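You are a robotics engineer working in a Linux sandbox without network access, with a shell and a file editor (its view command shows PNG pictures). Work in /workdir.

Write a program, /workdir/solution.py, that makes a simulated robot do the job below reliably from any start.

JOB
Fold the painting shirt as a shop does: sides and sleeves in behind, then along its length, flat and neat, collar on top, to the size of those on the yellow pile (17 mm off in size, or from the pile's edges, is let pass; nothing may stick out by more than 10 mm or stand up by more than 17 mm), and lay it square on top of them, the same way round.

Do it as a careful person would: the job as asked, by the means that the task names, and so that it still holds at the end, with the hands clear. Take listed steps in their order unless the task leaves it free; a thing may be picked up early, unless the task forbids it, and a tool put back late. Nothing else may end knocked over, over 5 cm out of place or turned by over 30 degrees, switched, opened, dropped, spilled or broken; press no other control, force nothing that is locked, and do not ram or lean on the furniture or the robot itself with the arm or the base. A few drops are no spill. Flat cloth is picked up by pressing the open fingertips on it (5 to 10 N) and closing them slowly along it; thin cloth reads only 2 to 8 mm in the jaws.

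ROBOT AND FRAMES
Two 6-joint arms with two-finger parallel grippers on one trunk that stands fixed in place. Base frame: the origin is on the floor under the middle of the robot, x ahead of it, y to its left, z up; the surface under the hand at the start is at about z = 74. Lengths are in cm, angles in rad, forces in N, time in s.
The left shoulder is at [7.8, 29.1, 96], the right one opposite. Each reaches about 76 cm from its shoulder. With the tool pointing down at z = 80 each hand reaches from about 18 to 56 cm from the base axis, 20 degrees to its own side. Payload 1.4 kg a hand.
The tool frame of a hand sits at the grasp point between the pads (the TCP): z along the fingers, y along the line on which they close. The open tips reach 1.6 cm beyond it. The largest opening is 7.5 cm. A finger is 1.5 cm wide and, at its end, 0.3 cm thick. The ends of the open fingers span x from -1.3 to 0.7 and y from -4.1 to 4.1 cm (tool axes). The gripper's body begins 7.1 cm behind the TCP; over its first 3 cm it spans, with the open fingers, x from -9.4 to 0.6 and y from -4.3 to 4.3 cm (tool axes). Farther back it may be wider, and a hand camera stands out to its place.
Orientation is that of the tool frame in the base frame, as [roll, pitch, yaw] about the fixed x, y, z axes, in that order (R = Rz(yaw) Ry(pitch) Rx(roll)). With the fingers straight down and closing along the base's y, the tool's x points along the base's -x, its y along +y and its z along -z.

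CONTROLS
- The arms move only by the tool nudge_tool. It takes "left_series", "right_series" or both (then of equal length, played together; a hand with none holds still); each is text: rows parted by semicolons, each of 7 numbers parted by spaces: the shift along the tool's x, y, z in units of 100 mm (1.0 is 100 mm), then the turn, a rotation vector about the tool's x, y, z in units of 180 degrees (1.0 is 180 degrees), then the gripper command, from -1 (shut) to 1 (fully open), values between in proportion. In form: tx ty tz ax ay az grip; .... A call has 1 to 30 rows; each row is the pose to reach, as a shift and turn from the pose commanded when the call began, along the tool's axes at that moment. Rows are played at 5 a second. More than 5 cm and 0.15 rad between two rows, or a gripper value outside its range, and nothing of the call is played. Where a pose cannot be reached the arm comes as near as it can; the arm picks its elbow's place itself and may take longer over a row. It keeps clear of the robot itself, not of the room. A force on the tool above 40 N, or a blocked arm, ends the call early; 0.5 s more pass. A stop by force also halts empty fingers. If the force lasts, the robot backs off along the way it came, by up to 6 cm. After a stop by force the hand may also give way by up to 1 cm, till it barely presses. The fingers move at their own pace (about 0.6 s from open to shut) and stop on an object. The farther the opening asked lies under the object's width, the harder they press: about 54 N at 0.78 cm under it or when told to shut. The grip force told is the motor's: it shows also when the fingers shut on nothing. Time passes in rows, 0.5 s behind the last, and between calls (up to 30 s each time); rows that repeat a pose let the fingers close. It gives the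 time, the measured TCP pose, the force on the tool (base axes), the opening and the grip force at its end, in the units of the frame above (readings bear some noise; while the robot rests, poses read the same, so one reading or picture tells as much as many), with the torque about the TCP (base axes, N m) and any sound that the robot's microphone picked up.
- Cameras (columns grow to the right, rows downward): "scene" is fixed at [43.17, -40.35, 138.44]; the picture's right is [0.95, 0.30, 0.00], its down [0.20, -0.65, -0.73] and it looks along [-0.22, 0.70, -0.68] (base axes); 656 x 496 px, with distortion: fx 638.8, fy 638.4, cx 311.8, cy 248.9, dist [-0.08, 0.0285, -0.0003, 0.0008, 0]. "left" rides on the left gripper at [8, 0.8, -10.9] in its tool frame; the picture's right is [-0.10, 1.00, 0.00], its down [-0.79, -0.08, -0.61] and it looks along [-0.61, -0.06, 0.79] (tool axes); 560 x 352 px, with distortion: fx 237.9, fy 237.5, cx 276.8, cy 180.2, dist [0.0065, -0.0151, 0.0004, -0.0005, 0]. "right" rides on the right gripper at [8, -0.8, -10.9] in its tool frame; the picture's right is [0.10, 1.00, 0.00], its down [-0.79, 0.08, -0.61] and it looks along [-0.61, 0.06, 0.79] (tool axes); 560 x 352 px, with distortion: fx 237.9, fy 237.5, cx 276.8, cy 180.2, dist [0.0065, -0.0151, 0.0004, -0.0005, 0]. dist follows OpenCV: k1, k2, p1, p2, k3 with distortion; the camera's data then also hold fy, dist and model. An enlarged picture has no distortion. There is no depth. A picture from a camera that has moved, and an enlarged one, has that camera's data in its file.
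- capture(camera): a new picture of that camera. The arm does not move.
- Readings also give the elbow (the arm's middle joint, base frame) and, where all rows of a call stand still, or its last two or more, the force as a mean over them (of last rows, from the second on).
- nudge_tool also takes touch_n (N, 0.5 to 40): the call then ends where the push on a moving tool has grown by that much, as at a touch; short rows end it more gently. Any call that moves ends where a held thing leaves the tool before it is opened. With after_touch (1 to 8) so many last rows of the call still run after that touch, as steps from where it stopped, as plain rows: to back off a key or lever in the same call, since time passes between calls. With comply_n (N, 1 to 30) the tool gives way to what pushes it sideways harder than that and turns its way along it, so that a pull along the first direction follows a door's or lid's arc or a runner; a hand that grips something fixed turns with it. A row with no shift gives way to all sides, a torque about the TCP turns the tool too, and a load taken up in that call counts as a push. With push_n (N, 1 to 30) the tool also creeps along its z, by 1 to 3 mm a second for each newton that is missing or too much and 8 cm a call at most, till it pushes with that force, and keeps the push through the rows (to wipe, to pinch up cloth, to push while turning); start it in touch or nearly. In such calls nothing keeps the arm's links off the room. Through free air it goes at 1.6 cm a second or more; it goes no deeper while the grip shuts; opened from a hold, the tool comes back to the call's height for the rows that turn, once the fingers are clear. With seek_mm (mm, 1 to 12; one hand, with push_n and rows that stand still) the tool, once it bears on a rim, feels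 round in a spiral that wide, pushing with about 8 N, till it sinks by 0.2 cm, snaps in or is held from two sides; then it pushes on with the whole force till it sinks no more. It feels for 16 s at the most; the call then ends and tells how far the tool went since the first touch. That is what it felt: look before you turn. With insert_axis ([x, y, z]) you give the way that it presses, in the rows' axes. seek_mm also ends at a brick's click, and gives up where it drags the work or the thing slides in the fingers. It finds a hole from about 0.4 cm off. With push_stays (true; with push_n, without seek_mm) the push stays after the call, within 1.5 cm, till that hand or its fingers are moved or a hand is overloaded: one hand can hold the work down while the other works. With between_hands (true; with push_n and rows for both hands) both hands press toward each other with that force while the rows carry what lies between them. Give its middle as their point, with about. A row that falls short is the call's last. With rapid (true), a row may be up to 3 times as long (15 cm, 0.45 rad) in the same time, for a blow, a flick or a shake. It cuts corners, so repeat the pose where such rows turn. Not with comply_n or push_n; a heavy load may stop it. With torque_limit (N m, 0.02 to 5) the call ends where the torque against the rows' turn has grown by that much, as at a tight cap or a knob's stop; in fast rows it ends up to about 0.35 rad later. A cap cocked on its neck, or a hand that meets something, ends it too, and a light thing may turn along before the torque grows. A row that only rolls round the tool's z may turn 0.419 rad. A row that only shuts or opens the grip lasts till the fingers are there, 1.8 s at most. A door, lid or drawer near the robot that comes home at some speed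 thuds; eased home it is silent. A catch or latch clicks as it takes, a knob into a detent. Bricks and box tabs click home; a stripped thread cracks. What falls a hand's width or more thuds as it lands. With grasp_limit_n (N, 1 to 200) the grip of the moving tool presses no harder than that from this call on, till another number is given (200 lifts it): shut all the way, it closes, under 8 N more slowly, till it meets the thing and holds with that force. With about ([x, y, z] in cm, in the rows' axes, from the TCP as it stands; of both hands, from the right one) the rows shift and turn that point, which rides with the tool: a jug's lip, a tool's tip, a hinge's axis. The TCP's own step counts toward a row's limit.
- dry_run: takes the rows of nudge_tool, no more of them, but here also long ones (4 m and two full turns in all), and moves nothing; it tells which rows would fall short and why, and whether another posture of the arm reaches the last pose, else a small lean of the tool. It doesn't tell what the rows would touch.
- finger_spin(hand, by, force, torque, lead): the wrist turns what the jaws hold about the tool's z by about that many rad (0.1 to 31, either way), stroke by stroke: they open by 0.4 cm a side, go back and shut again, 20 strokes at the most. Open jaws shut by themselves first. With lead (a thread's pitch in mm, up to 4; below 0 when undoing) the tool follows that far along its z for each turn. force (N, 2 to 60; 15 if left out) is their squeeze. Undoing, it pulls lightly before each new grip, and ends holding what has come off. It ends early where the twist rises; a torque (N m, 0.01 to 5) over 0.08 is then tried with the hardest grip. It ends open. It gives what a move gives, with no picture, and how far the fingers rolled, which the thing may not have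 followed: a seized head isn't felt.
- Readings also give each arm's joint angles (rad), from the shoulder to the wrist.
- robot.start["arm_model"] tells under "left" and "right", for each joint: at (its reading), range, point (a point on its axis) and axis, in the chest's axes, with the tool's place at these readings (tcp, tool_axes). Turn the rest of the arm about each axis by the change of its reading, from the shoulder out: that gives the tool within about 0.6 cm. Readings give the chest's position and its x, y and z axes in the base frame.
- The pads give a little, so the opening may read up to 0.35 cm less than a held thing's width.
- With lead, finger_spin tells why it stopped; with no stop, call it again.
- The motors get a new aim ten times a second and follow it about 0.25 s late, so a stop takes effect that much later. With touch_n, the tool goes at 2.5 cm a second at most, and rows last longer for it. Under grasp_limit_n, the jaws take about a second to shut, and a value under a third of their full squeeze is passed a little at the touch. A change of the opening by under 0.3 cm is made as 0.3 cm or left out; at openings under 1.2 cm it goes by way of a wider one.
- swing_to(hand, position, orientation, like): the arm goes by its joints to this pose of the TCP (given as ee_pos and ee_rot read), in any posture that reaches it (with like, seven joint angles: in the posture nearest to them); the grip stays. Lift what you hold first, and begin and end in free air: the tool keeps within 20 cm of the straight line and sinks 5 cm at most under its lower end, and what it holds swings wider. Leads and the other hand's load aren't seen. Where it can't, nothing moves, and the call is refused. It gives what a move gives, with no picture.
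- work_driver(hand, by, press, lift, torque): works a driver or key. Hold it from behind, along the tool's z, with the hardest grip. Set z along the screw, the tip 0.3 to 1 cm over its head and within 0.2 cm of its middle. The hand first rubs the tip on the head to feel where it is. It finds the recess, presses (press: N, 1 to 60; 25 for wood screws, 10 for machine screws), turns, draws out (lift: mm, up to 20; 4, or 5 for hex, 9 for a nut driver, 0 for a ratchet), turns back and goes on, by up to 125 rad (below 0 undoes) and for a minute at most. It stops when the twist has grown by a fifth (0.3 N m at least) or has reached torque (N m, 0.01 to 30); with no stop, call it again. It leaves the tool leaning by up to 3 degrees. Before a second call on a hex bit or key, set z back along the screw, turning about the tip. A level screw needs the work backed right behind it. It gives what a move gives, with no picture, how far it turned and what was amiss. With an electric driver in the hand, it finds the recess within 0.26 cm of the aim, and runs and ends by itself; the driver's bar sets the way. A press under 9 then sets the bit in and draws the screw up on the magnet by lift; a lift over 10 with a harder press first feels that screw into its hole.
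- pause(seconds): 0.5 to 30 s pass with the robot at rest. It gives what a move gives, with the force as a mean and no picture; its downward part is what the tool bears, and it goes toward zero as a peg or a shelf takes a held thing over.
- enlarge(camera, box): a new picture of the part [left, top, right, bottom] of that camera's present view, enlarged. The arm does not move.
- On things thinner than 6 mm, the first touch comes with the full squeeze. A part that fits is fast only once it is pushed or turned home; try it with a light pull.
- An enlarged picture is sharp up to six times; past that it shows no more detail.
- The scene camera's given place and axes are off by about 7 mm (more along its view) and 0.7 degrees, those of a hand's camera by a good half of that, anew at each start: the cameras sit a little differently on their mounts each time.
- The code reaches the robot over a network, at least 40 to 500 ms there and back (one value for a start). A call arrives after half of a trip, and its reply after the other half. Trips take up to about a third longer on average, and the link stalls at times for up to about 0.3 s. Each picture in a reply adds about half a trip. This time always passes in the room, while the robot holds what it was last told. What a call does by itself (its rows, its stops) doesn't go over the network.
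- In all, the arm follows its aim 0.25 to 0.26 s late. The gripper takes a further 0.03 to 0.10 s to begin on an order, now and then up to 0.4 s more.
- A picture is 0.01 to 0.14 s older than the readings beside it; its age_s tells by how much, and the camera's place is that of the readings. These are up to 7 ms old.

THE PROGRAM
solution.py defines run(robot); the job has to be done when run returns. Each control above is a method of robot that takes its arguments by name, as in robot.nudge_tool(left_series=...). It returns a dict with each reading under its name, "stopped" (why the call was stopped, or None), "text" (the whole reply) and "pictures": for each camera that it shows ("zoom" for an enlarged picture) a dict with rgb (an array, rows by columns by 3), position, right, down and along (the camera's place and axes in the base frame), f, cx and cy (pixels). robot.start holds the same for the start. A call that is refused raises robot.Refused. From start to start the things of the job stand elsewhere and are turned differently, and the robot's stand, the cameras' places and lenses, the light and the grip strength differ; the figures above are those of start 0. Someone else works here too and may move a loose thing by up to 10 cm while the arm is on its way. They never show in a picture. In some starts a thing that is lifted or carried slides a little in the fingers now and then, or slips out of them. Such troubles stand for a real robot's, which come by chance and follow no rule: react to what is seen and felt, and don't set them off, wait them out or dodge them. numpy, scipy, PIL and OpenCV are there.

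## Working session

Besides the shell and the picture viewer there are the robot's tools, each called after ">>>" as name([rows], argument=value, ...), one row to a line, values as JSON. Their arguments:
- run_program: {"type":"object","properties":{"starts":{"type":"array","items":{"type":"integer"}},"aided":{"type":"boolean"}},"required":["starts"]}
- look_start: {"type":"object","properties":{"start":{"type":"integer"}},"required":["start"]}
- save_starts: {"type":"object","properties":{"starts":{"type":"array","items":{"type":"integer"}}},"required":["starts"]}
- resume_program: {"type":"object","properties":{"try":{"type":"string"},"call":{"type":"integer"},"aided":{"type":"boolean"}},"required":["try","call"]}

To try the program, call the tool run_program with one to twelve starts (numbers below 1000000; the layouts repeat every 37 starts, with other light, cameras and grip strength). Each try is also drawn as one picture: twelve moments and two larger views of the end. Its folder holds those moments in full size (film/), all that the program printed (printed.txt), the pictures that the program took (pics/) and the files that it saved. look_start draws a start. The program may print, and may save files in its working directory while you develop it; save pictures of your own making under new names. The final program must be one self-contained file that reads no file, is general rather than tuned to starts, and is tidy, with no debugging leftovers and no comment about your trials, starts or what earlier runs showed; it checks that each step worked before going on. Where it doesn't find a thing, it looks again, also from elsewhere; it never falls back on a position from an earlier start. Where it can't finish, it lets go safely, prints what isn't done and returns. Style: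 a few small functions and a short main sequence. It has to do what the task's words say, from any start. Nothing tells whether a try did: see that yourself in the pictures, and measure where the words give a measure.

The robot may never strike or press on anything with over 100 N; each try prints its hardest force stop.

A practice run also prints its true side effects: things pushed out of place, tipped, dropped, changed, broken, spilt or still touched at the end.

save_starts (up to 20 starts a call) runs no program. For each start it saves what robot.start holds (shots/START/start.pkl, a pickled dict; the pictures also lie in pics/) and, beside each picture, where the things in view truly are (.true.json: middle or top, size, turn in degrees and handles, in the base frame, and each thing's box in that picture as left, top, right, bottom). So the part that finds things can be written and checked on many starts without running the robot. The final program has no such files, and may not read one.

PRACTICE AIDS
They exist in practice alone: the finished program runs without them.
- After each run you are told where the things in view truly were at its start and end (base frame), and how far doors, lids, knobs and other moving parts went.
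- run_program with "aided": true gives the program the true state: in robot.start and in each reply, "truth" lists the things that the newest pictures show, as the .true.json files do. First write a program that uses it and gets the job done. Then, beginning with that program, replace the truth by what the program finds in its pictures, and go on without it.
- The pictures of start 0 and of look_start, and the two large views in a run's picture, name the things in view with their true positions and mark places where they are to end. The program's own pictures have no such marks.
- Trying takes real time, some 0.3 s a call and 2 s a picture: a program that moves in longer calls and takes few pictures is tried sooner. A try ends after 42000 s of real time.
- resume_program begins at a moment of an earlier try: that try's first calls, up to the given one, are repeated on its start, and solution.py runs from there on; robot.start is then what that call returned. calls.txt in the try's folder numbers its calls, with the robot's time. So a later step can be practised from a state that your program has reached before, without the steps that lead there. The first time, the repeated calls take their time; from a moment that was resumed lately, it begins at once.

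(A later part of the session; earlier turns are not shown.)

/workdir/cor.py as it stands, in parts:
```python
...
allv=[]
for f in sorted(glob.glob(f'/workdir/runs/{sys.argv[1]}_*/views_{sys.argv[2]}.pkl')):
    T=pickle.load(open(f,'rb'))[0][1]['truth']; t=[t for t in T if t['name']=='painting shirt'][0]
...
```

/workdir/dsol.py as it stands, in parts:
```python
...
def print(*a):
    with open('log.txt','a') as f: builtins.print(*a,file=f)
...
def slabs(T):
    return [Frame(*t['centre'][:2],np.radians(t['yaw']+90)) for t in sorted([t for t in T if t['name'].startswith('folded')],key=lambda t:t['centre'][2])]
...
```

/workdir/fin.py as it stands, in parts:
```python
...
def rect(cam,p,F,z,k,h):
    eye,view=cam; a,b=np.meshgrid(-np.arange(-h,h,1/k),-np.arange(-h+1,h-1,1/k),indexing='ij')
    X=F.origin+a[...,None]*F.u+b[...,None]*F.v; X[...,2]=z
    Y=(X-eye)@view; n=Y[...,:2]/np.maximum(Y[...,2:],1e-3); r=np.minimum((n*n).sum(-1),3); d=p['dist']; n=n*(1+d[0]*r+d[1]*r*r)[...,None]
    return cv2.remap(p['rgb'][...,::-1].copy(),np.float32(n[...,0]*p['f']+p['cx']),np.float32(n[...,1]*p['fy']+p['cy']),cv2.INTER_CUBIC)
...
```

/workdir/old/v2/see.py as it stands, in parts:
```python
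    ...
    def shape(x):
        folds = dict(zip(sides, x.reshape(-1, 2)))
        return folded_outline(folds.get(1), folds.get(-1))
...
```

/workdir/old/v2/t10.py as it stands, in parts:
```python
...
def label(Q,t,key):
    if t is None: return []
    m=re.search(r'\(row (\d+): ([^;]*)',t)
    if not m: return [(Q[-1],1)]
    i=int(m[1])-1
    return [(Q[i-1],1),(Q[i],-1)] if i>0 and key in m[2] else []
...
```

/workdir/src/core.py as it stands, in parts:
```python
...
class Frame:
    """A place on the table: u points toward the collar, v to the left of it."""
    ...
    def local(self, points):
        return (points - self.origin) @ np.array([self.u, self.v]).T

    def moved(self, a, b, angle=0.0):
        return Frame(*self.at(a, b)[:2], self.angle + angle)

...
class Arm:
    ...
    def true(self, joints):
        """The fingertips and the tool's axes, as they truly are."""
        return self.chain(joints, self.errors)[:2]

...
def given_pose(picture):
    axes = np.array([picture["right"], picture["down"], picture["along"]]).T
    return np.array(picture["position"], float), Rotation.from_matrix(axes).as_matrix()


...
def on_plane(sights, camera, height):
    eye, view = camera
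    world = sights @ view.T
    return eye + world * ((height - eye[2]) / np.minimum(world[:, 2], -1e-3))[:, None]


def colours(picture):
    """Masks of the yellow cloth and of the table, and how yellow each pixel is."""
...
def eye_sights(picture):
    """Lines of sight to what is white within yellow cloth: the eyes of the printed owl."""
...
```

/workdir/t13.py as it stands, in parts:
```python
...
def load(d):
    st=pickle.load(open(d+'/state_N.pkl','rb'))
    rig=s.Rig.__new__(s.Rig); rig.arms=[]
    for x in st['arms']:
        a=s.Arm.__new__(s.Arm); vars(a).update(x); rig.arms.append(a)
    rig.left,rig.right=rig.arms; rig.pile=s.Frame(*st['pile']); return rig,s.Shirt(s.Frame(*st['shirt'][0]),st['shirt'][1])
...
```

>>> run_program(starts=[1053,1055,1059,1060,1061,1062,1063,1065,1066,1067,1068,1071])

```text
start 1053: the program ran to its end; ended at 270 s after 164 calls; force stops 0; side effects: none; picture: runs/034_start1053/film.png
truly, at the start (base frame, cm): painting shirt middle [46.2, 0.1, 74.2], its own corners (two of the hem, then the upper outer ends) [[19.0, 8.8, 74.2], [29.3, -22.9, 74.2], [64.8, -20.4, 74.3], [49.3, 27.6, 74.3]], the middle of its top edge [65.5, 6.3, 74.2], 100% lying open; folded painting shirt middle [34.7, -46.4, 77.1], turned -107.0 degrees; folded painting shirt middle [35.7, -46.3, 75.0], turned -109.0 degrees
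truly, at the end (base frame, cm): painting shirt middle [33.7, -44.9, 79.2], its own corners (two of the hem, then the upper outer ends) [[42.9, -45.7, 79.1], [41.1, -49.3, 78.4], [39.4, -40.2, 80.0], [38.8, -49.9, 79.6]], the middle of its top edge [43.3, -49.5, 78.3], 28% lying open; folded painting shirt middle [35.2, -46.1, 77.1], turned -109.0 degrees; folded painting shirt middle [36.2, -46.2, 75.0], turned -110.0 degrees
The pile with the shirt on it measures 22.7 by 19.5 cm.

start 1055: the program ran to its end; ended at 258 s after 163 calls; force stops 0; side effects: none; picture: runs/034_start1055/film.png
truly, at the start (base frame, cm): painting shirt middle [50.9, 6.9, 74.2], its own corners (two of the hem, then the upper outer ends) [[25.7, 20.3, 74.2], [30.2, -12.7, 74.2], [65.6, -16.6, 74.3], [58.9, 33.4, 74.3]], the middle of its top edge [71.0, 9.6, 74.2], 100% lying open; folded painting shirt middle [40.7, -43.8, 77.1], turned -68.0 degrees; folded painting shirt middle [41.5, -43.0, 75.0], turned -71.0 degrees
truly, at the end (base frame, cm): painting shirt middle [38.1, -44.2, 79.3], its own corners (two of the hem, then the upper outer ends) [[46.0, -37.4, 78.6], [48.5, -45.8, 78.8], [39.7, -38.6, 79.5], [44.5, -45.9, 79.0]], the middle of its top edge [48.7, -40.1, 78.3], 28% lying open; folded painting shirt middle [40.1, -44.1, 77.1], turned -72.0 degrees; folded painting shirt middle [41.1, -43.4, 75.0], turned -72.0 degrees
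The pile with the shirt on it measures 22.8 by 20.3 cm.

start 1059: the program ran to its end; ended at 219 s after 128 calls; force stops 0; side effects: none; picture: runs/034_start1059/film.png
truly, at the start (base frame, cm): painting shirt middle [43.9, 2.6, 74.2], its own corners (two of the hem, then the upper outer ends) [[18.6, 15.8, 74.2], [23.3, -17.2, 74.2], [58.8, -20.8, 74.3], [51.7, 29.2, 74.3]], the middle of its top edge [64.0, 5.4, 74.2], 100% lying open; folded painting shirt middle [31.0, -32.5, 77.1], turned -90.0 degrees; folded painting shirt middle [32.0, -32.1, 75.0], turned -92.0 degrees
truly, at the end (base frame, cm): painting shirt middle [29.5, -32.7, 79.3], its own corners (two of the hem, then the upper outer ends) [[38.8, -25.2, 78.7], [37.7, -34.2, 78.4], [34.0, -25.9, 80.3], [34.2, -36.5, 79.9]], the middle of its top edge [41.4, -33.4, 78.3], 27% lying open; folded painting shirt middle [31.0, -32.5, 77.1], turned -90.0 degrees; folded painting shirt middle [32.0, -32.1, 75.0], turned -92.0 degrees
The pile with the shirt on it measures 23.3 by 18.8 cm.

start 1060: the program ran to its end; ended at 271 s after 156 calls; force stops 0; side effects: none; picture: runs/034_start1060/film.png
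truly, at the start (base frame, cm): painting shirt middle [47.0, 6.8, 74.2], its own corners (two of the hem, then the upper outer ends) [[20.0, 16.0, 74.2], [29.7, -15.9, 74.2], [65.3, -14.0, 74.3], [50.6, 34.3, 74.3]], the middle of its top edge [66.4, 12.7, 74.2], 100% lying open; folded painting shirt middle [29.8, -37.6, 77.1], turned -81.0 degrees; folded painting shirt middle [30.9, -36.4, 75.0], turned -83.0 degrees
truly, at the end (base frame, cm): painting shirt middle [29.1, -37.4, 79.3], its own corners (two of the hem, then the upper outer ends) [[37.8, -34.4, 78.5], [37.0, -37.5, 78.8], [35.9, -32.0, 79.8], [34.9, -41.1, 79.1]], the middle of its top edge [40.7, -36.3, 78.3], 28% lying open; folded painting shirt middle [29.7, -37.5, 77.1], turned -85.0 degrees; folded painting shirt middle [30.9, -36.7, 75.0], turned -85.0 degrees
The pile with the shirt on it measures 23.3 by 19.2 cm.

start 1061: the program ran to its end; ended at 250 s after 154 calls; force stops 0; side effects: none; picture: runs/034_start1061/film.png
truly, at the start (base frame, cm): painting shirt middle [43.1, 6.0, 74.2], its own corners (two of the hem, then the upper outer ends) [[17.0, 17.6, 74.2], [23.8, -15.0, 74.2], [59.5, -16.3, 74.3], [49.2, 33.1, 74.3]], the middle of its top edge [63.0, 10.2, 74.2], 100% lying open; folded painting shirt middle [35.4, -41.6, 77.1], turned -77.0 degrees; folded painting shirt middle [36.5, -40.4, 75.0], turned -80.0 degrees
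truly, at the end (base frame, cm): painting shirt middle [33.9, -41.3, 79.3], its own corners (two of the hem, then the upper outer ends) [[42.0, -37.7, 78.3], [42.7, -41.6, 78.7], [37.3, -34.9, 80.0], [40.6, -43.4, 79.2]], the middle of its top edge [45.5, -40.4, 78.3], 27% lying open; folded painting shirt middle [35.0, -41.1, 77.1], turned -81.0 degrees; folded painting shirt middle [36.3, -40.1, 75.0], turned -81.0 degrees
The pile with the shirt on it measures 23.1 by 19.4 cm.

start 1062: the program ran to its end; ended at 328 s after 175 calls; force stops 0; side effects: none; picture: runs/034_start1062/film.png
truly, at the start (base frame, cm): painting shirt middle [43.3, 2.0, 74.2], its own corners (two of the hem, then the upper outer ends) [[21.4, 20.2, 74.2], [19.1, -13.0, 74.2], [53.0, -24.0, 74.3], [56.5, 26.3, 74.3]], the middle of its top edge [63.5, 0.5, 74.2], 100% lying open; folded painting shirt middle [31.2, -41.9, 77.1], turned -75.0 degrees; folded painting shirt middle [32.2, -40.7, 75.0], turned -78.0 degrees
truly, at the end (base frame, cm): painting shirt middle [29.6, -41.4, 79.2], its own corners (two of the hem, then the upper outer ends) [[37.5, -36.0, 78.5], [40.2, -44.3, 78.7], [32.1, -34.9, 80.1], [35.2, -41.4, 79.0]], the middle of its top edge [41.1, -40.9, 78.3], 29% lying open; folded painting shirt middle [31.2, -41.3, 77.1], turned -78.0 degrees; folded painting shirt middle [32.4, -40.3, 75.0], turned -78.0 degrees
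The pile with the shirt on it measures 22.9 by 19.9 cm.

start 1063: the program ran to its end; ended at 278 s after 164 calls; force stops 0; side effects: none; picture: runs/034_start1063/film.png
truly, at the start (base frame, cm): painting shirt middle [46.9, 2.2, 74.2], its own corners (two of the hem, then the upper outer ends) [[22.5, 17.0, 74.2], [25.2, -16.2, 74.2], [60.4, -22.0, 74.3], [56.3, 28.3, 74.3]], the middle of its top edge [67.1, 3.9, 74.2], 100% lying open; folded painting shirt middle [39.0, -41.1, 77.1], turned -93.0 degrees; folded painting shirt middle [40.0, -41.1, 75.0], turned -96.0 degrees
truly, at the end (base frame, cm): painting shirt middle [38.1, -40.8, 79.3], its own corners (two of the hem, then the upper outer ends) [[47.7, -36.1, 78.9], [46.3, -43.1, 78.8], [45.0, -37.4, 79.4], [42.5, -44.9, 79.1]], the middle of its top edge [49.2, -42.3, 78.3], 28% lying open; folded painting shirt middle [39.7, -41.0, 77.1], turned -97.0 degrees; folded painting shirt middle [40.7, -41.3, 75.0], turned -97.0 degrees
The pile with the shirt on it measures 22.8 by 20.5 cm.

start 1065: the program ran to its end; ended at 266 s after 160 calls; force stops 0; side effects: none; picture: runs/034_start1065/film.png
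truly, at the start (base frame, cm): painting shirt middle [43.9, 6.8, 74.2], its own corners (two of the hem, then the upper outer ends) [[17.6, 17.9, 74.2], [25.0, -14.6, 74.2], [60.7, -15.2, 74.3], [49.4, 34.0, 74.3]], the middle of its top edge [63.7, 11.4, 74.2], 100% lying open; folded painting shirt middle [31.8, -35.1, 77.1], turned -109.0 degrees; folded painting shirt middle [32.7, -34.8, 75.0], turned -112.0 degrees
truly, at the end (base frame, cm): painting shirt middle [31.6, -34.5, 79.3], its own corners (two of the hem, then the upper outer ends) [[39.3, -35.9, 78.5], [38.2, -41.9, 78.4], [37.5, -30.2, 79.5], [35.6, -41.3, 79.7]], the middle of its top edge [43.0, -39.1, 78.3], 28% lying open; folded painting shirt middle [32.5, -34.9, 77.1], turned -111.0 degrees; folded painting shirt middle [33.4, -34.9, 75.0], turned -111.0 degrees
The pile with the shirt on it measures 23.7 by 18.0 cm.

start 1066: the program ran to its end; ended at 244 s after 158 calls; force stops 0; side effects: none; picture: runs/034_start1066/film.png
truly, at the start (base frame, cm): painting shirt middle [43.3, -2.7, 74.2], its own corners (two of the hem, then the upper outer ends) [[20.9, 14.9, 74.2], [19.5, -18.4, 74.2], [53.7, -28.4, 74.3], [55.8, 22.0, 74.3]], the middle of its top edge [63.6, -3.6, 74.2], 100% lying open; folded painting shirt middle [33.6, -38.9, 77.1], turned -84.0 degrees; folded painting shirt middle [34.8, -38.1, 75.0], turned -87.0 degrees
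truly, at the end (base frame, cm): painting shirt middle [32.0, -38.5, 79.3], its own corners (two of the hem, then the upper outer ends) [[40.1, -34.4, 78.6], [43.3, -43.6, 78.7], [35.0, -31.9, 80.5], [38.6, -37.3, 79.4]], the middle of its top edge [43.3, -39.8, 78.5], 27% lying open; folded painting shirt middle [33.6, -38.6, 77.1], turned -87.0 degrees; folded painting shirt middle [34.8, -38.0, 75.0], turned -87.0 degrees
The pile with the shirt on it measures 22.2 by 19.8 cm.

start 1067: the program ran to its end; ended at 220 s after 129 calls; force stops 0; side effects: none; picture: runs/034_start1067/film.png
truly, at the start (base frame, cm): painting shirt middle [46.0, 4.4, 74.2], its own corners (two of the hem, then the upper outer ends) [[21.5, 19.0, 74.2], [24.4, -14.2, 74.2], [59.6, -19.8, 74.3], [55.3, 30.5, 74.3]], the middle of its top edge [66.2, 6.1, 74.2], 100% lying open; folded painting shirt middle [37.5, -32.8, 77.1], turned -84.0 degrees; folded painting shirt middle [38.7, -32.0, 75.0], turned -87.0 degrees
truly, at the end (base frame, cm): painting shirt middle [35.6, -32.6, 79.3], its own corners (two of the hem, then the upper outer ends) [[45.2, -28.7, 78.5], [44.9, -33.0, 78.5], [39.9, -27.3, 79.8], [40.7, -36.9, 79.1]], the middle of its top edge [46.7, -31.2, 78.3], 26% lying open; folded painting shirt middle [37.5, -32.8, 77.1], turned -84.0 degrees; folded painting shirt middle [38.7, -32.0, 75.0], turned -87.0 degrees
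The pile with the shirt on it measures 22.3 by 18.7 cm.

start 1068: the program ran to its end; ended at 306 s after 165 calls; force stops 0; side effects: none; picture: runs/034_start1068/film.png
truly, at the start (base frame, cm): painting shirt middle [45.7, 1.2, 74.2], its own corners (two of the hem, then the upper outer ends) [[19.7, 13.0, 74.2], [26.3, -19.7, 74.2], [61.9, -21.2, 74.3], [51.9, 28.2, 74.2]], the middle of its top edge [65.6, 5.2, 74.2], 100% lying open; folded painting shirt middle [33.0, -45.5, 77.1], turned -117.0 degrees; folded painting shirt middle [33.8, -45.1, 75.0], turned -119.0 degrees
truly, at the end (base frame, cm): painting shirt middle [32.8, -44.6, 79.2], its own corners (two of the hem, then the upper outer ends) [[41.3, -45.9, 78.8], [38.3, -51.2, 78.9], [40.0, -42.2, 79.6], [38.6, -50.4, 79.0]], the middle of its top edge [42.6, -50.6, 78.3], 28% lying open; folded painting shirt middle [33.7, -45.6, 77.1], turned -118.0 degrees; folded painting shirt middle [34.5, -45.3, 75.0], turned -119.0 degrees
The pile with the shirt on it measures 23.0 by 19.9 cm.

start 1071: the program ran to its end; ended at 240 s after 158 calls; force stops 0; side effects: none; picture: runs/034_start1071/film.png
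truly, at the start (base frame, cm): painting shirt middle [52.8, 6.2, 74.2], its own corners (two of the hem, then the upper outer ends) [[26.0, 15.8, 74.2], [35.1, -16.2, 74.2], [70.7, -15.0, 74.3], [56.9, 33.6, 74.3]], the middle of its top edge [72.3, 11.7, 74.2], 100% lying open; folded painting shirt middle [39.8, -34.8, 77.1], turned -102.0 degrees; folded painting shirt middle [40.8, -35.0, 75.0], turned -105.0 degrees
truly, at the end (base frame, cm): painting shirt middle [39.4, -33.8, 79.3], its own corners (two of the hem, then the upper outer ends) [[50.3, -31.0, 78.5], [48.1, -36.8, 79.1], [45.9, -30.6, 79.8], [44.7, -37.7, 79.1]], the middle of its top edge [50.2, -36.1, 78.3], 27% lying open; folded painting shirt middle [40.8, -34.5, 77.1], turned -101.0 degrees; folded painting shirt middle [41.7, -35.2, 75.0], turned -102.0 degrees
The pile with the shirt on it measures 22.3 by 20.4 cm.
```

```bash
cd /workdir && cp solution.py old/final_034.py; ls runs/034_start1053 runs/034_start1053/film; ls runs/034_start1053/pics | tail -14; tail -25 runs/034_start1053/calls.txt | cut -c1-150; cat runs/034_start1053/pics/$(ls runs/034_start1053/pics | grep right.json | tail -1) | tr -d ' \n' | cut -c1-700
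```

```text
runs/034_start1053:
calls.txt
film
film.png
pics
printed.txt
solution.py

runs/034_start1053/film:
00_0s.png
01_24s.png
02_38s.png
03_64s.png
04_82s.png
05_108s.png
06_122s.png
07_148s.png
08_179s.png
09_224s.png
10_252s.png
11_270s.png
168_right.json
168_right.png
171_right.json
171_right.png
173_scene.json
173_scene.png
176_scene.json
176_scene.png
186_right.json
186_right.png
188_right.json
188_right.png
191_scene.json
191_scene.png
140 246.4 s swing_to
141 247.4 s nudge_tool
142 248.6 s swing_to
143 248.8 s capture
144 250.1 s swing_to
145 250.3 s capture
146 251.4 s swing_to
147 251.6 s capture
148 253.3 s swing_to
149 254.8 s nudge_tool
150 254.9 s capture
151 256.3 s nudge_tool
152 257.5 s nudge_tool
153 258.8 s nudge_tool
154 260.0 s nudge_tool
155 261.3 s nudge_tool
156 262.5 s nudge_tool
157 264.2 s nudge_tool
158 265.4 s swing_to
159 266.6 s swing_to
160 266.7 s capture
161 268.1 s swing_to
162 268.2 s capture
163 269.4 s swing_to
164 269.5 s capture
{"position":[20.24,-36.4,113.83],"right":[0.6738,0.7389,0.0069],"down":[0.5465,-0.5047,0.6682],"along":[0.4973,-0.4465,-0.7439],"f":237.9,"cx":276.8,"cy":180.2,"fy":237.5,"dist":[0.0065,-0.0151,0.0004,-0.0005,0],"model":"radial","age_s":0.029}
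```

View /workdir/runs/034_start1063/film.png

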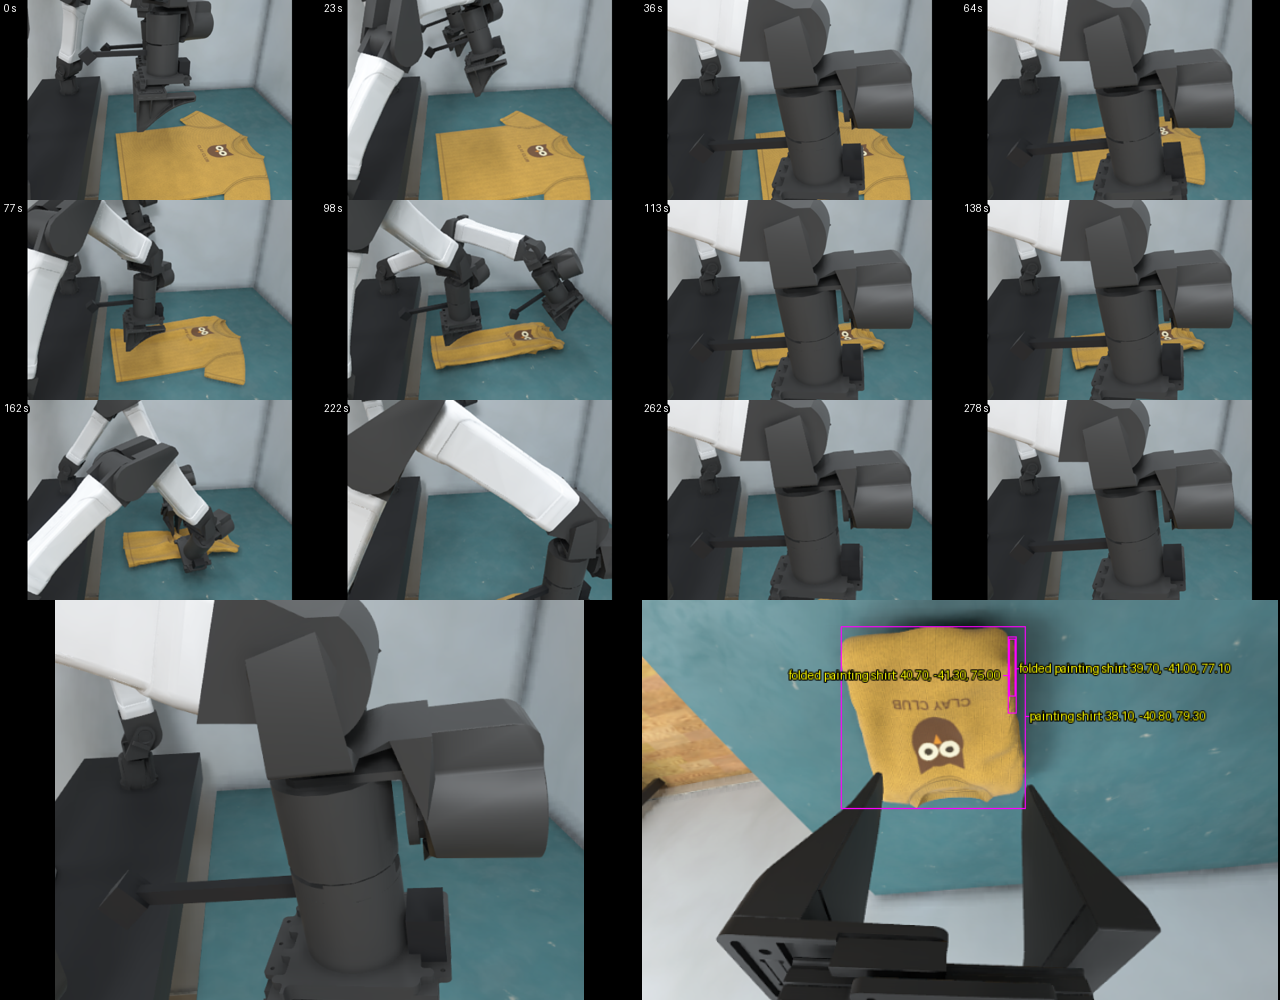

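```bash
cd /workdir && cat runs/034_start1063/printed.txt | cut -c1-200; cat > off.py <<'P'
import glob,pickle,numpy as np,dsol as s
from fin import rect
from scipy import ndimage as ndi
k,h=9,15; O=[]
for d in sorted(glob.glob('runs/03[023]_*')):
    V=pickle.load(open(d+'/views_E.pkl','rb')); T=V[0][1]['truth']; F=s.Frame(*pickle.load(open(d+'/state_N.pkl','rb'))['pile'])
    if not s.slabs(T): continue
    G=s.slabs(T)[-1]
    R=[rect(c,p,F,79.3,k,h) for c,p in V]; im=R[0].copy(); hole=ndi.binary_dilation(im.sum(2)==0,iterations=4); im[hole]=R[-1][hole]
    m=s.colours(dict(rgb=im[...,::-1]))[0]; m=ndi.binary_fill_holes(m); l=ndi.label(m)[0]; m=l==l[int(h*k),int(h*k)]
    r,c=ndi.center_of_mass(m); sh=[t for t in T if t['name']=='painting shirt'][0]
    O.append(np.r_[np.array([h-r/k,h-1-c/k])-F.local(np.array(sh['centre'])),sh['centre'][2],sh['top_z']-78.2])
O=np.array(O); print(len(O),O.mean(0).round(2),O.std(0).round(2)); print(O.round(2)); print(sh)
P
OMP_NUM_THREADS=1 python off.py
```

```text
The pile with the shirt on it measures 22.8 by 20.5 cm.
36 [ 0.32 -0.23 79.31  3.12] [0.5  0.38 0.09 0.36]
[[ 9.70e-01  0.00e+00  7.94e+01  3.50e+00]
 [-1.60e-01  4.30e-01  7.93e+01  3.60e+00]
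 [-5.40e-01 -3.40e-01  7.94e+01  3.00e+00]
 [ 1.15e+00 -7.70e-01  7.92e+01  2.80e+00]
 [ 2.10e-01 -3.40e-01  7.92e+01  2.90e+00]
 [ 1.00e-01 -4.50e-01  7.93e+01  2.90e+00]
 [ 6.50e-01 -2.30e-01  7.92e+01  3.00e+00]
 [ 4.40e-01 -7.70e-01  7.93e+01  2.90e+00]
 [ 1.50e-01 -1.70e-01  7.93e+01  3.20e+00]
 [ 6.20e-01  0.00e+00  7.92e+01  2.70e+00]
 [ 1.00e-02 -5.80e-01  7.92e+01  2.80e+00]
 [-5.00e-02 -2.00e-02  7.93e+01  2.90e+00]
 [ 7.20e-01 -1.00e-01  7.93e+01  2.80e+00]
 [ 6.00e-02  2.50e-01  7.93e+01  4.10e+00]
 [-4.30e-01 -4.20e-01  7.95e+01  3.30e+00]
 [ 1.45e+00 -1.17e+00  7.93e+01  3.10e+00]
 [ 2.70e-01 -5.00e-01  7.93e+01  3.50e+00]
 [ 1.10e-01 -1.60e-01  7.93e+01  3.40e+00]
 [ 5.60e-01  1.70e-01  7.94e+01  3.10e+00]
 [ 8.20e-01 -7.00e-01  7.93e+01  2.80e+00]
 [ 1.40e-01 -2.50e-01  7.92e+01  2.80e+00]
 [ 9.70e-01  3.40e-01  7.94e+01  3.40e+00]
 [ 1.14e+00 -1.20e-01  7.92e+01  2.80e+00]
 [ 2.20e-01 -1.30e-01  7.95e+01  3.30e+00]
 [ 5.90e-01 -6.20e-01  7.95e+01  3.30e+00]
 [-3.60e-01 -4.60e-01  7.93e+01  3.00e+00]
 [-8.00e-02  5.60e-01  7.93e+01  3.30e+00]
 [ 3.00e-02  8.00e-02  7.93e+01  2.60e+00]
 [ 6.00e-02 -2.20e-01  7.94e+01  4.20e+00]
 [ 9.00e-02  6.00e-02  7.93e+01  3.10e+00]
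 [-3.50e-01  4.80e-01  7.95e+01  3.40e+00]
 [ 1.12e+00 -1.20e-01  7.92e+01  3.10e+00]
 [ 6.00e-01 -4.20e-01  7.93e+01  3.10e+00]
 [ 4.40e-01 -5.60e-01  7.92e+01  2.80e+00]
 [-5.70e-01 -7.00e-01  7.92e+01  2.70e+00]
 [ 2.60e-01 -3.60e-01  7.94e+01  3.20e+00]]
{'name': 'painting shirt', 'centre': [34.2, -31.4, 79.4], 'corners': [[25.2, -39.7, 80.4], [44.3, -40.8, 78.6], [44.5, -21.7, 78.4], [24.7, -24.2, 79.1]], 'top_z': 81.4, 'own_corners': [[42.5, -27.4, 78.3], [44.1, -36.8, 78.5], [37.2, -30.5, 78.6], [39.2, -35.9, 79.5]], 'lies_open': 0.28, 'neck': [45.7, -31.7, 78.3]}
```

```bash
cd /workdir && cat > un.py <<'P'
"un.py RUN: the last two hand pictures of each unaided try, rectified and centred on the packet"
import sys,glob,json,cv2,numpy as np,dsol as s
from fin import rect
from scipy import ndimage as ndi
k,h=9,15; A=[];B=[]
for d in sorted(glob.glob(f'/workdir/runs/{sys.argv[1]}_*')):
    fs=sorted(glob.glob(d+'/pics/*_right.png')+glob.glob(d+'/pics/*_left.png'))[-2:]; out=[]
    for f in fs:
        p=json.load(open(f[:-3]+'json')); p['rgb']=cv2.imread(f)[...,::-1].copy(); cam=s.given_pose(p)
        e=s.on_plane(s.eye_sights(p),cam,80.2); F=s.Frame(*np.median(e,0)[:2],0)
        for i in range(3):
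            im=rect(cam,p,F,79.3,k,h+3*(i==0)); m=ndi.binary_fill_holes(s.colours(dict(rgb=im[...,::-1]))[0]); l=ndi.label(m)[0]; m=ndi.binary_erosion(l==l[l.shape[0]//2,l.shape[1]//2])
            (x,y),(w,L),a=cv2.minAreaRect(np.argwhere(m)[:,::-1].astype(np.float32))
            while a>45: a,w,L=a-90,L,w
            while a<-45: a,w,L=a+90,L,w
            if i<2: F=F.moved((l.shape[0]/2-y)/k,(l.shape[1]/2-x)/k,-np.radians(a))
        for g,c in ((0,(0,0,255)),(1.7,(255,255,255))): cv2.rectangle(im,(int((h-1-9.45-g)*k),int((h-11.45-g)*k)),(int((h-1+9.45+g)*k),int((h+11.45+g)*k)),c)
        cv2.putText(im,'%s W%.1f L%.1f a%.0f'%(d.split('start')[-1],w/k,L/k,np.degrees(F.angle)),(2,12),0,.45,(0,0,0),1); out.append(im)
    A.append(out[0]); B.append(out[1])
for X in (A,B): X+=[A[0]*0]*(-len(X)%6)
cv2.imwrite('/workdir/pics/U.png',np.vstack([np.hstack(X[i:i+6]) for i in range(0,len(A),6) for X in ((A,B) if len(sys.argv)>2 else (A,))]))
P
OMP_NUM_THREADS=1 python un.py 034 both
```

```text
(no output)
```

View /workdir/pics/U.png

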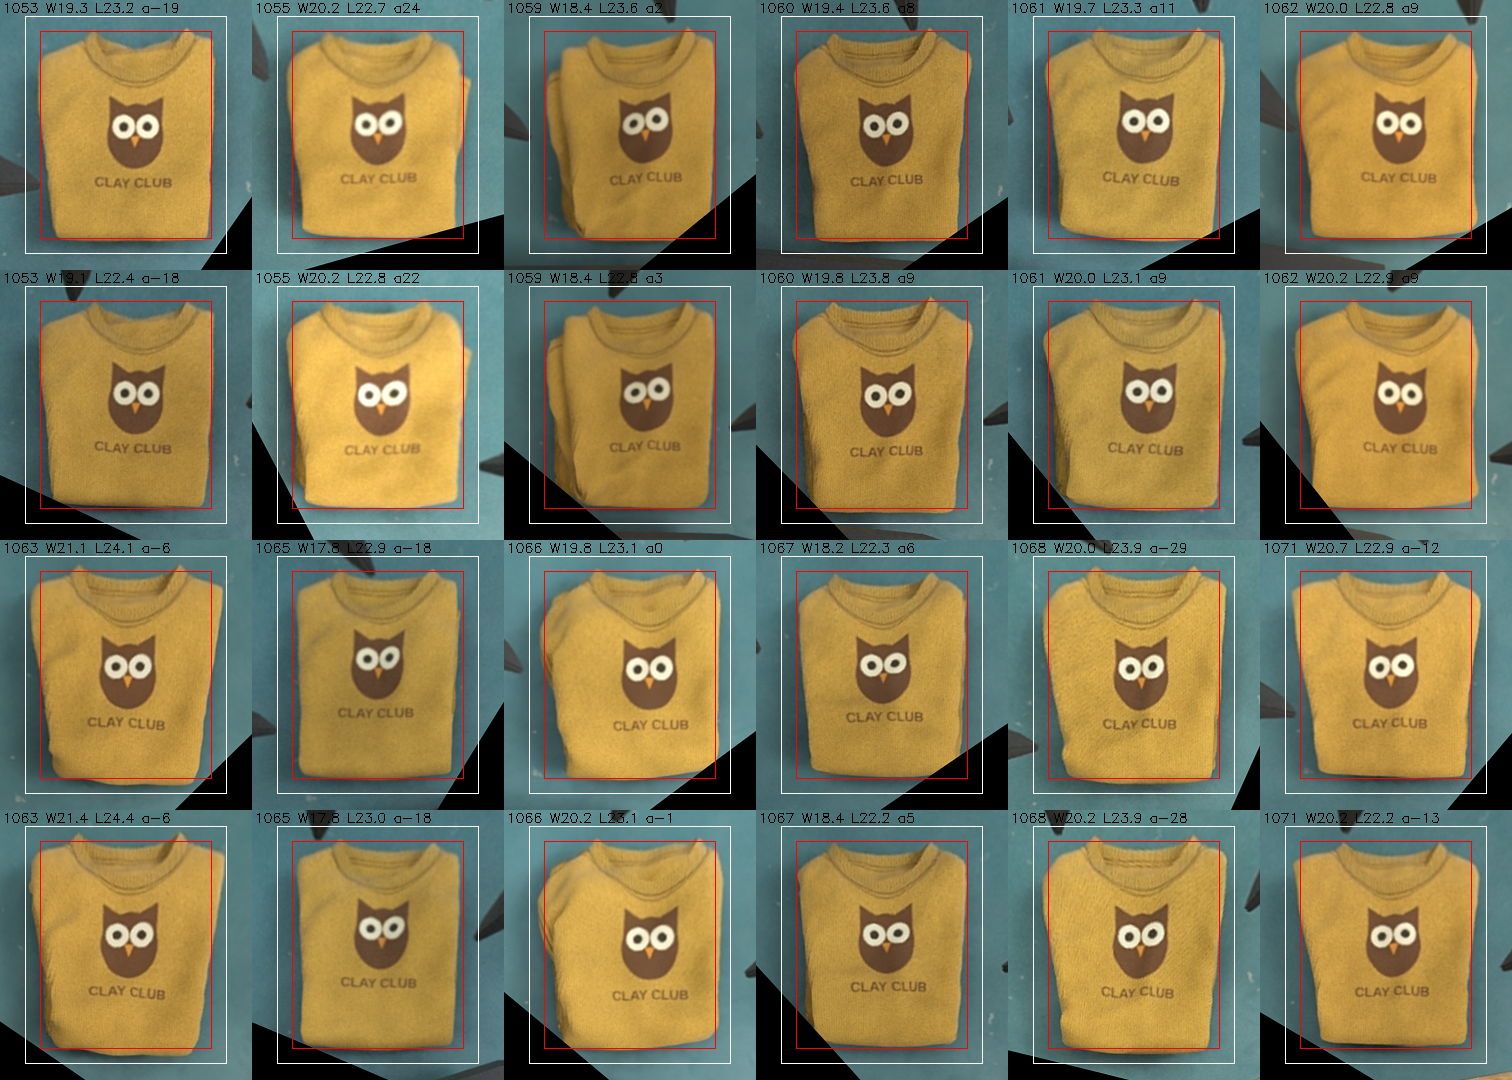

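```bash
cd /workdir && OMP_NUM_THREADS=1 python reg.py 028 029 030 032 033 > reg.txt; python - <<'P'
import re,numpy as np
R={l.split()[0]:l for l in open('reg.txt')}
X=[];Y=[]
for l in open('lean.txt'):
    n=l.split()[0]; cg=l.split()[2]; cg=4 if cg=='None' else float(cg)
    g=lambda a,b:[float(x) for x in l[l.index(a)+len(a):l.index(b)].split()]
    L=g(' L','  R'); Rr=g('  R','  yL'); r=R[n]; f=lambda k:float(re.search(' '+k+r' ([\d.]+)',r)[1])
    if 'lay 4 ' in r and 'first  1' in r: continue
    X.append([1,cg-4,(L[3]-L[0]+Rr[3]-Rr[0])/2-4,f('sh')-15.5,f('hem')-17]); Y.append([f('W'),f('H'),f('L')])
X=np.array(X);Y=np.array(Y)
for cols in ([0,1,2,3,4],[0,1,3,4]):
  A=X[:,cols]; b=np.linalg.lstsq(A,Y,rcond=None)[0]; sd=(Y-A@b).std(0,ddof=len(cols)); se=np.sqrt(np.diag(np.linalg.inv(A.T@A)))
  for i,n in enumerate('WHL'): print(n,' '.join('%s %.2f±%.2f'%(['1','cg','lean','sh','hem'][c],b[j,i],se[j]*sd[i]) for j,c in enumerate(cols)),'sd %.2f'%sd[i])
P
python - <<'P'
import json
for i in (0,5,9):
  for c in ('scene','left','right'):
    for t in json.load(open(f'/workdir/shots/{i}/pics/000_{c}.true.json'))['things']:
        if t['name'].startswith('folded'): print(i,t)
P
```

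```text
W 1 19.54±0.12 cg 0.35±0.34 lean -0.18±0.07 sh 0.42±0.14 hem 0.04±0.13 sd 0.79
H 1 3.04±0.04 cg 0.06±0.12 lean 0.07±0.02 sh -0.10±0.05 hem -0.00±0.04 sd 0.28
L 1 22.85±0.06 cg -0.27±0.16 lean -0.03±0.03 sh -0.02±0.07 hem -0.06±0.06 sd 0.38
W 1 19.40±0.11 cg 0.92±0.28 sh 0.43±0.15 hem 0.05±0.13 sd 0.84
H 1 3.09±0.04 cg -0.18±0.10 sh -0.10±0.05 hem -0.01±0.05 sd 0.30
L 1 22.83±0.05 cg -0.18±0.13 sh -0.01±0.07 hem -0.06±0.06 sd 0.38
0 {'name': 'folded painting shirt', 'centre': [33.4, -36.1, 77.1], 'size': [18.9, 22.9, 2.1], 'yaw': -114.0, 'tilt': 0, 'foot_top_z': [76.1, 78.2]}
0 {'name': 'folded painting shirt', 'centre': [34.3, -35.6, 75.0], 'size': [18.9, 22.9, 2.1], 'yaw': -116.0, 'tilt': 0, 'foot_top_z': [73.8, 76.2]}
0 {'name': 'folded painting shirt', 'centre': [33.4, -36.1, 77.1], 'size': [18.9, 22.9, 2.1], 'yaw': -114.0, 'tilt': 0, 'foot_top_z': [76.1, 78.2], 'box': [-26, 88, 13, 155]}
0 {'name': 'folded painting shirt', 'centre': [34.3, -35.6, 75.0], 'size': [18.9, 22.9, 2.1], 'yaw': -116.0, 'tilt': 0, 'foot_top_z': [73.8, 76.2], 'box': [-25, 83, 27, 134]}
0 {'name': 'folded painting shirt', 'centre': [33.4, -36.1, 77.1], 'size': [18.9, 22.9, 2.1], 'yaw': -114.0, 'tilt': 0, 'foot_top_z': [76.1, 78.2], 'box': [-26, -13, 122, 170]}
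0 {'name': 'folded painting shirt', 'centre': [34.3, -35.6, 75.0], 'size': [18.9, 22.9, 2.1], 'yaw': -116.0, 'tilt': 0, 'foot_top_z': [73.8, 76.2], 'box': [-7, -13, 137, 167]}
5 {'name': 'folded painting shirt', 'centre': [40.0, -48.8, 77.1], 'size': [18.9, 22.9, 2.1], 'yaw': -114.0, 'tilt': 0, 'foot_top_z': [76.1, 78.2], 'box': [-34, 428, 95, 515]}
5 {'name': 'folded painting shirt', 'centre': [40.9, -48.4, 75.0], 'size': [18.9, 22.9, 2.1], 'yaw': -117.0, 'tilt': 0, 'foot_top_z': [73.8, 76.2], 'box': [88, 447, 109, 515]}
5 {'name': 'folded painting shirt', 'centre': [40.0, -48.8, 77.1], 'size': [18.9, 22.9, 2.1], 'yaw': -114.0, 'tilt': 0, 'foot_top_z': [76.1, 78.2], 'box': [-26, 141, 55, 238]}
5 {'name': 'folded painting shirt', 'centre': [40.9, -48.4, 75.0], 'size': [18.9, 22.9, 2.1], 'yaw': -117.0, 'tilt': 0, 'foot_top_z': [73.8, 76.2], 'box': [-26, 134, 64, 232]}
5 {'name': 'folded painting shirt', 'centre': [40.0, -48.8, 77.1], 'size': [18.9, 22.9, 2.1], 'yaw': -114.0, 'tilt': 0, 'foot_top_z': [76.1, 78.2], 'box': [28, 52, 157, 195]}
5 {'name': 'folded painting shirt', 'centre': [40.9, -48.4, 75.0], 'size': [18.9, 22.9, 2.1], 'yaw': -117.0, 'tilt': 0, 'foot_top_z': [73.8, 76.2], 'box': [52, 54, 167, 193]}
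9 {'name': 'folded painting shirt', 'centre': [33.3, -33.7, 77.1], 'size': [18.9, 22.9, 2.1], 'yaw': -81.0, 'tilt': 0, 'foot_top_z': [76.1, 78.2], 'box': [-36, 269, 76, 441]}
9 {'name': 'folded painting shirt', 'centre': [34.4, -32.6, 75.0], 'size': [18.9, 22.9, 2.1], 'yaw': -84.0, 'tilt': 0, 'foot_top_z': [73.8, 76.2], 'box': [-36, 282, 85, 455]}
9 {'name': 'folded painting shirt', 'centre': [33.3, -33.7, 77.1], 'size': [18.9, 22.9, 2.1], 'yaw': -81.0, 'tilt': 0, 'foot_top_z': [76.1, 78.2], 'box': [-26, 96, 49, 208]}
9 {'name': 'folded painting shirt', 'centre': [34.4, -32.6, 75.0], 'size': [18.9, 22.9, 2.1], 'yaw': -84.0, 'tilt': 0, 'foot_top_z': [73.8, 76.2], 'box': [-26, 64, 64, 201]}
9 {'name': 'folded painting shirt', 'centre': [33.3, -33.7, 77.1], 'size': [18.9, 22.9, 2.1], 'yaw': -81.0, 'tilt': 0, 'foot_top_z': [76.1, 78.2], 'box': [11, -14, 211, 163]}
9 {'name': 'folded painting shirt', 'centre': [34.4, -32.6, 75.0], 'size': [18.9, 22.9, 2.1], 'yaw': -84.0, 'tilt': 0, 'foot_top_z': [73.8, 76.2], 'box': [156, -12, 217, 153]}
```

```bash
cd /workdir && cat > pl.py <<'P'
import glob,pickle,numpy as np,cv2,dsol as s
from fin import rect
k,h=16,15; I=[]
for d in sorted(glob.glob('runs/033_*'))[:3]:
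    V=pickle.load(open(d+'/views_N.pkl','rb')); F=s.Frame(*pickle.load(open(d+'/state_N.pkl','rb'))['pile']); col=[]
    for c,p in V:
        im=rect(c,p,F,77.3,k,h); cv2.rectangle(im,(int((h-1-9.45)*k),int((h-11.45)*k)),(int((h-1+9.45)*k),int((h+11.45)*k)),(0,0,255)); col.append(im)
    I.append(np.vstack(col))
cv2.imwrite('pics/T.png',np.hstack(I))
P
OMP_NUM_THREADS=1 python pl.py
```

```text
(no output)
```

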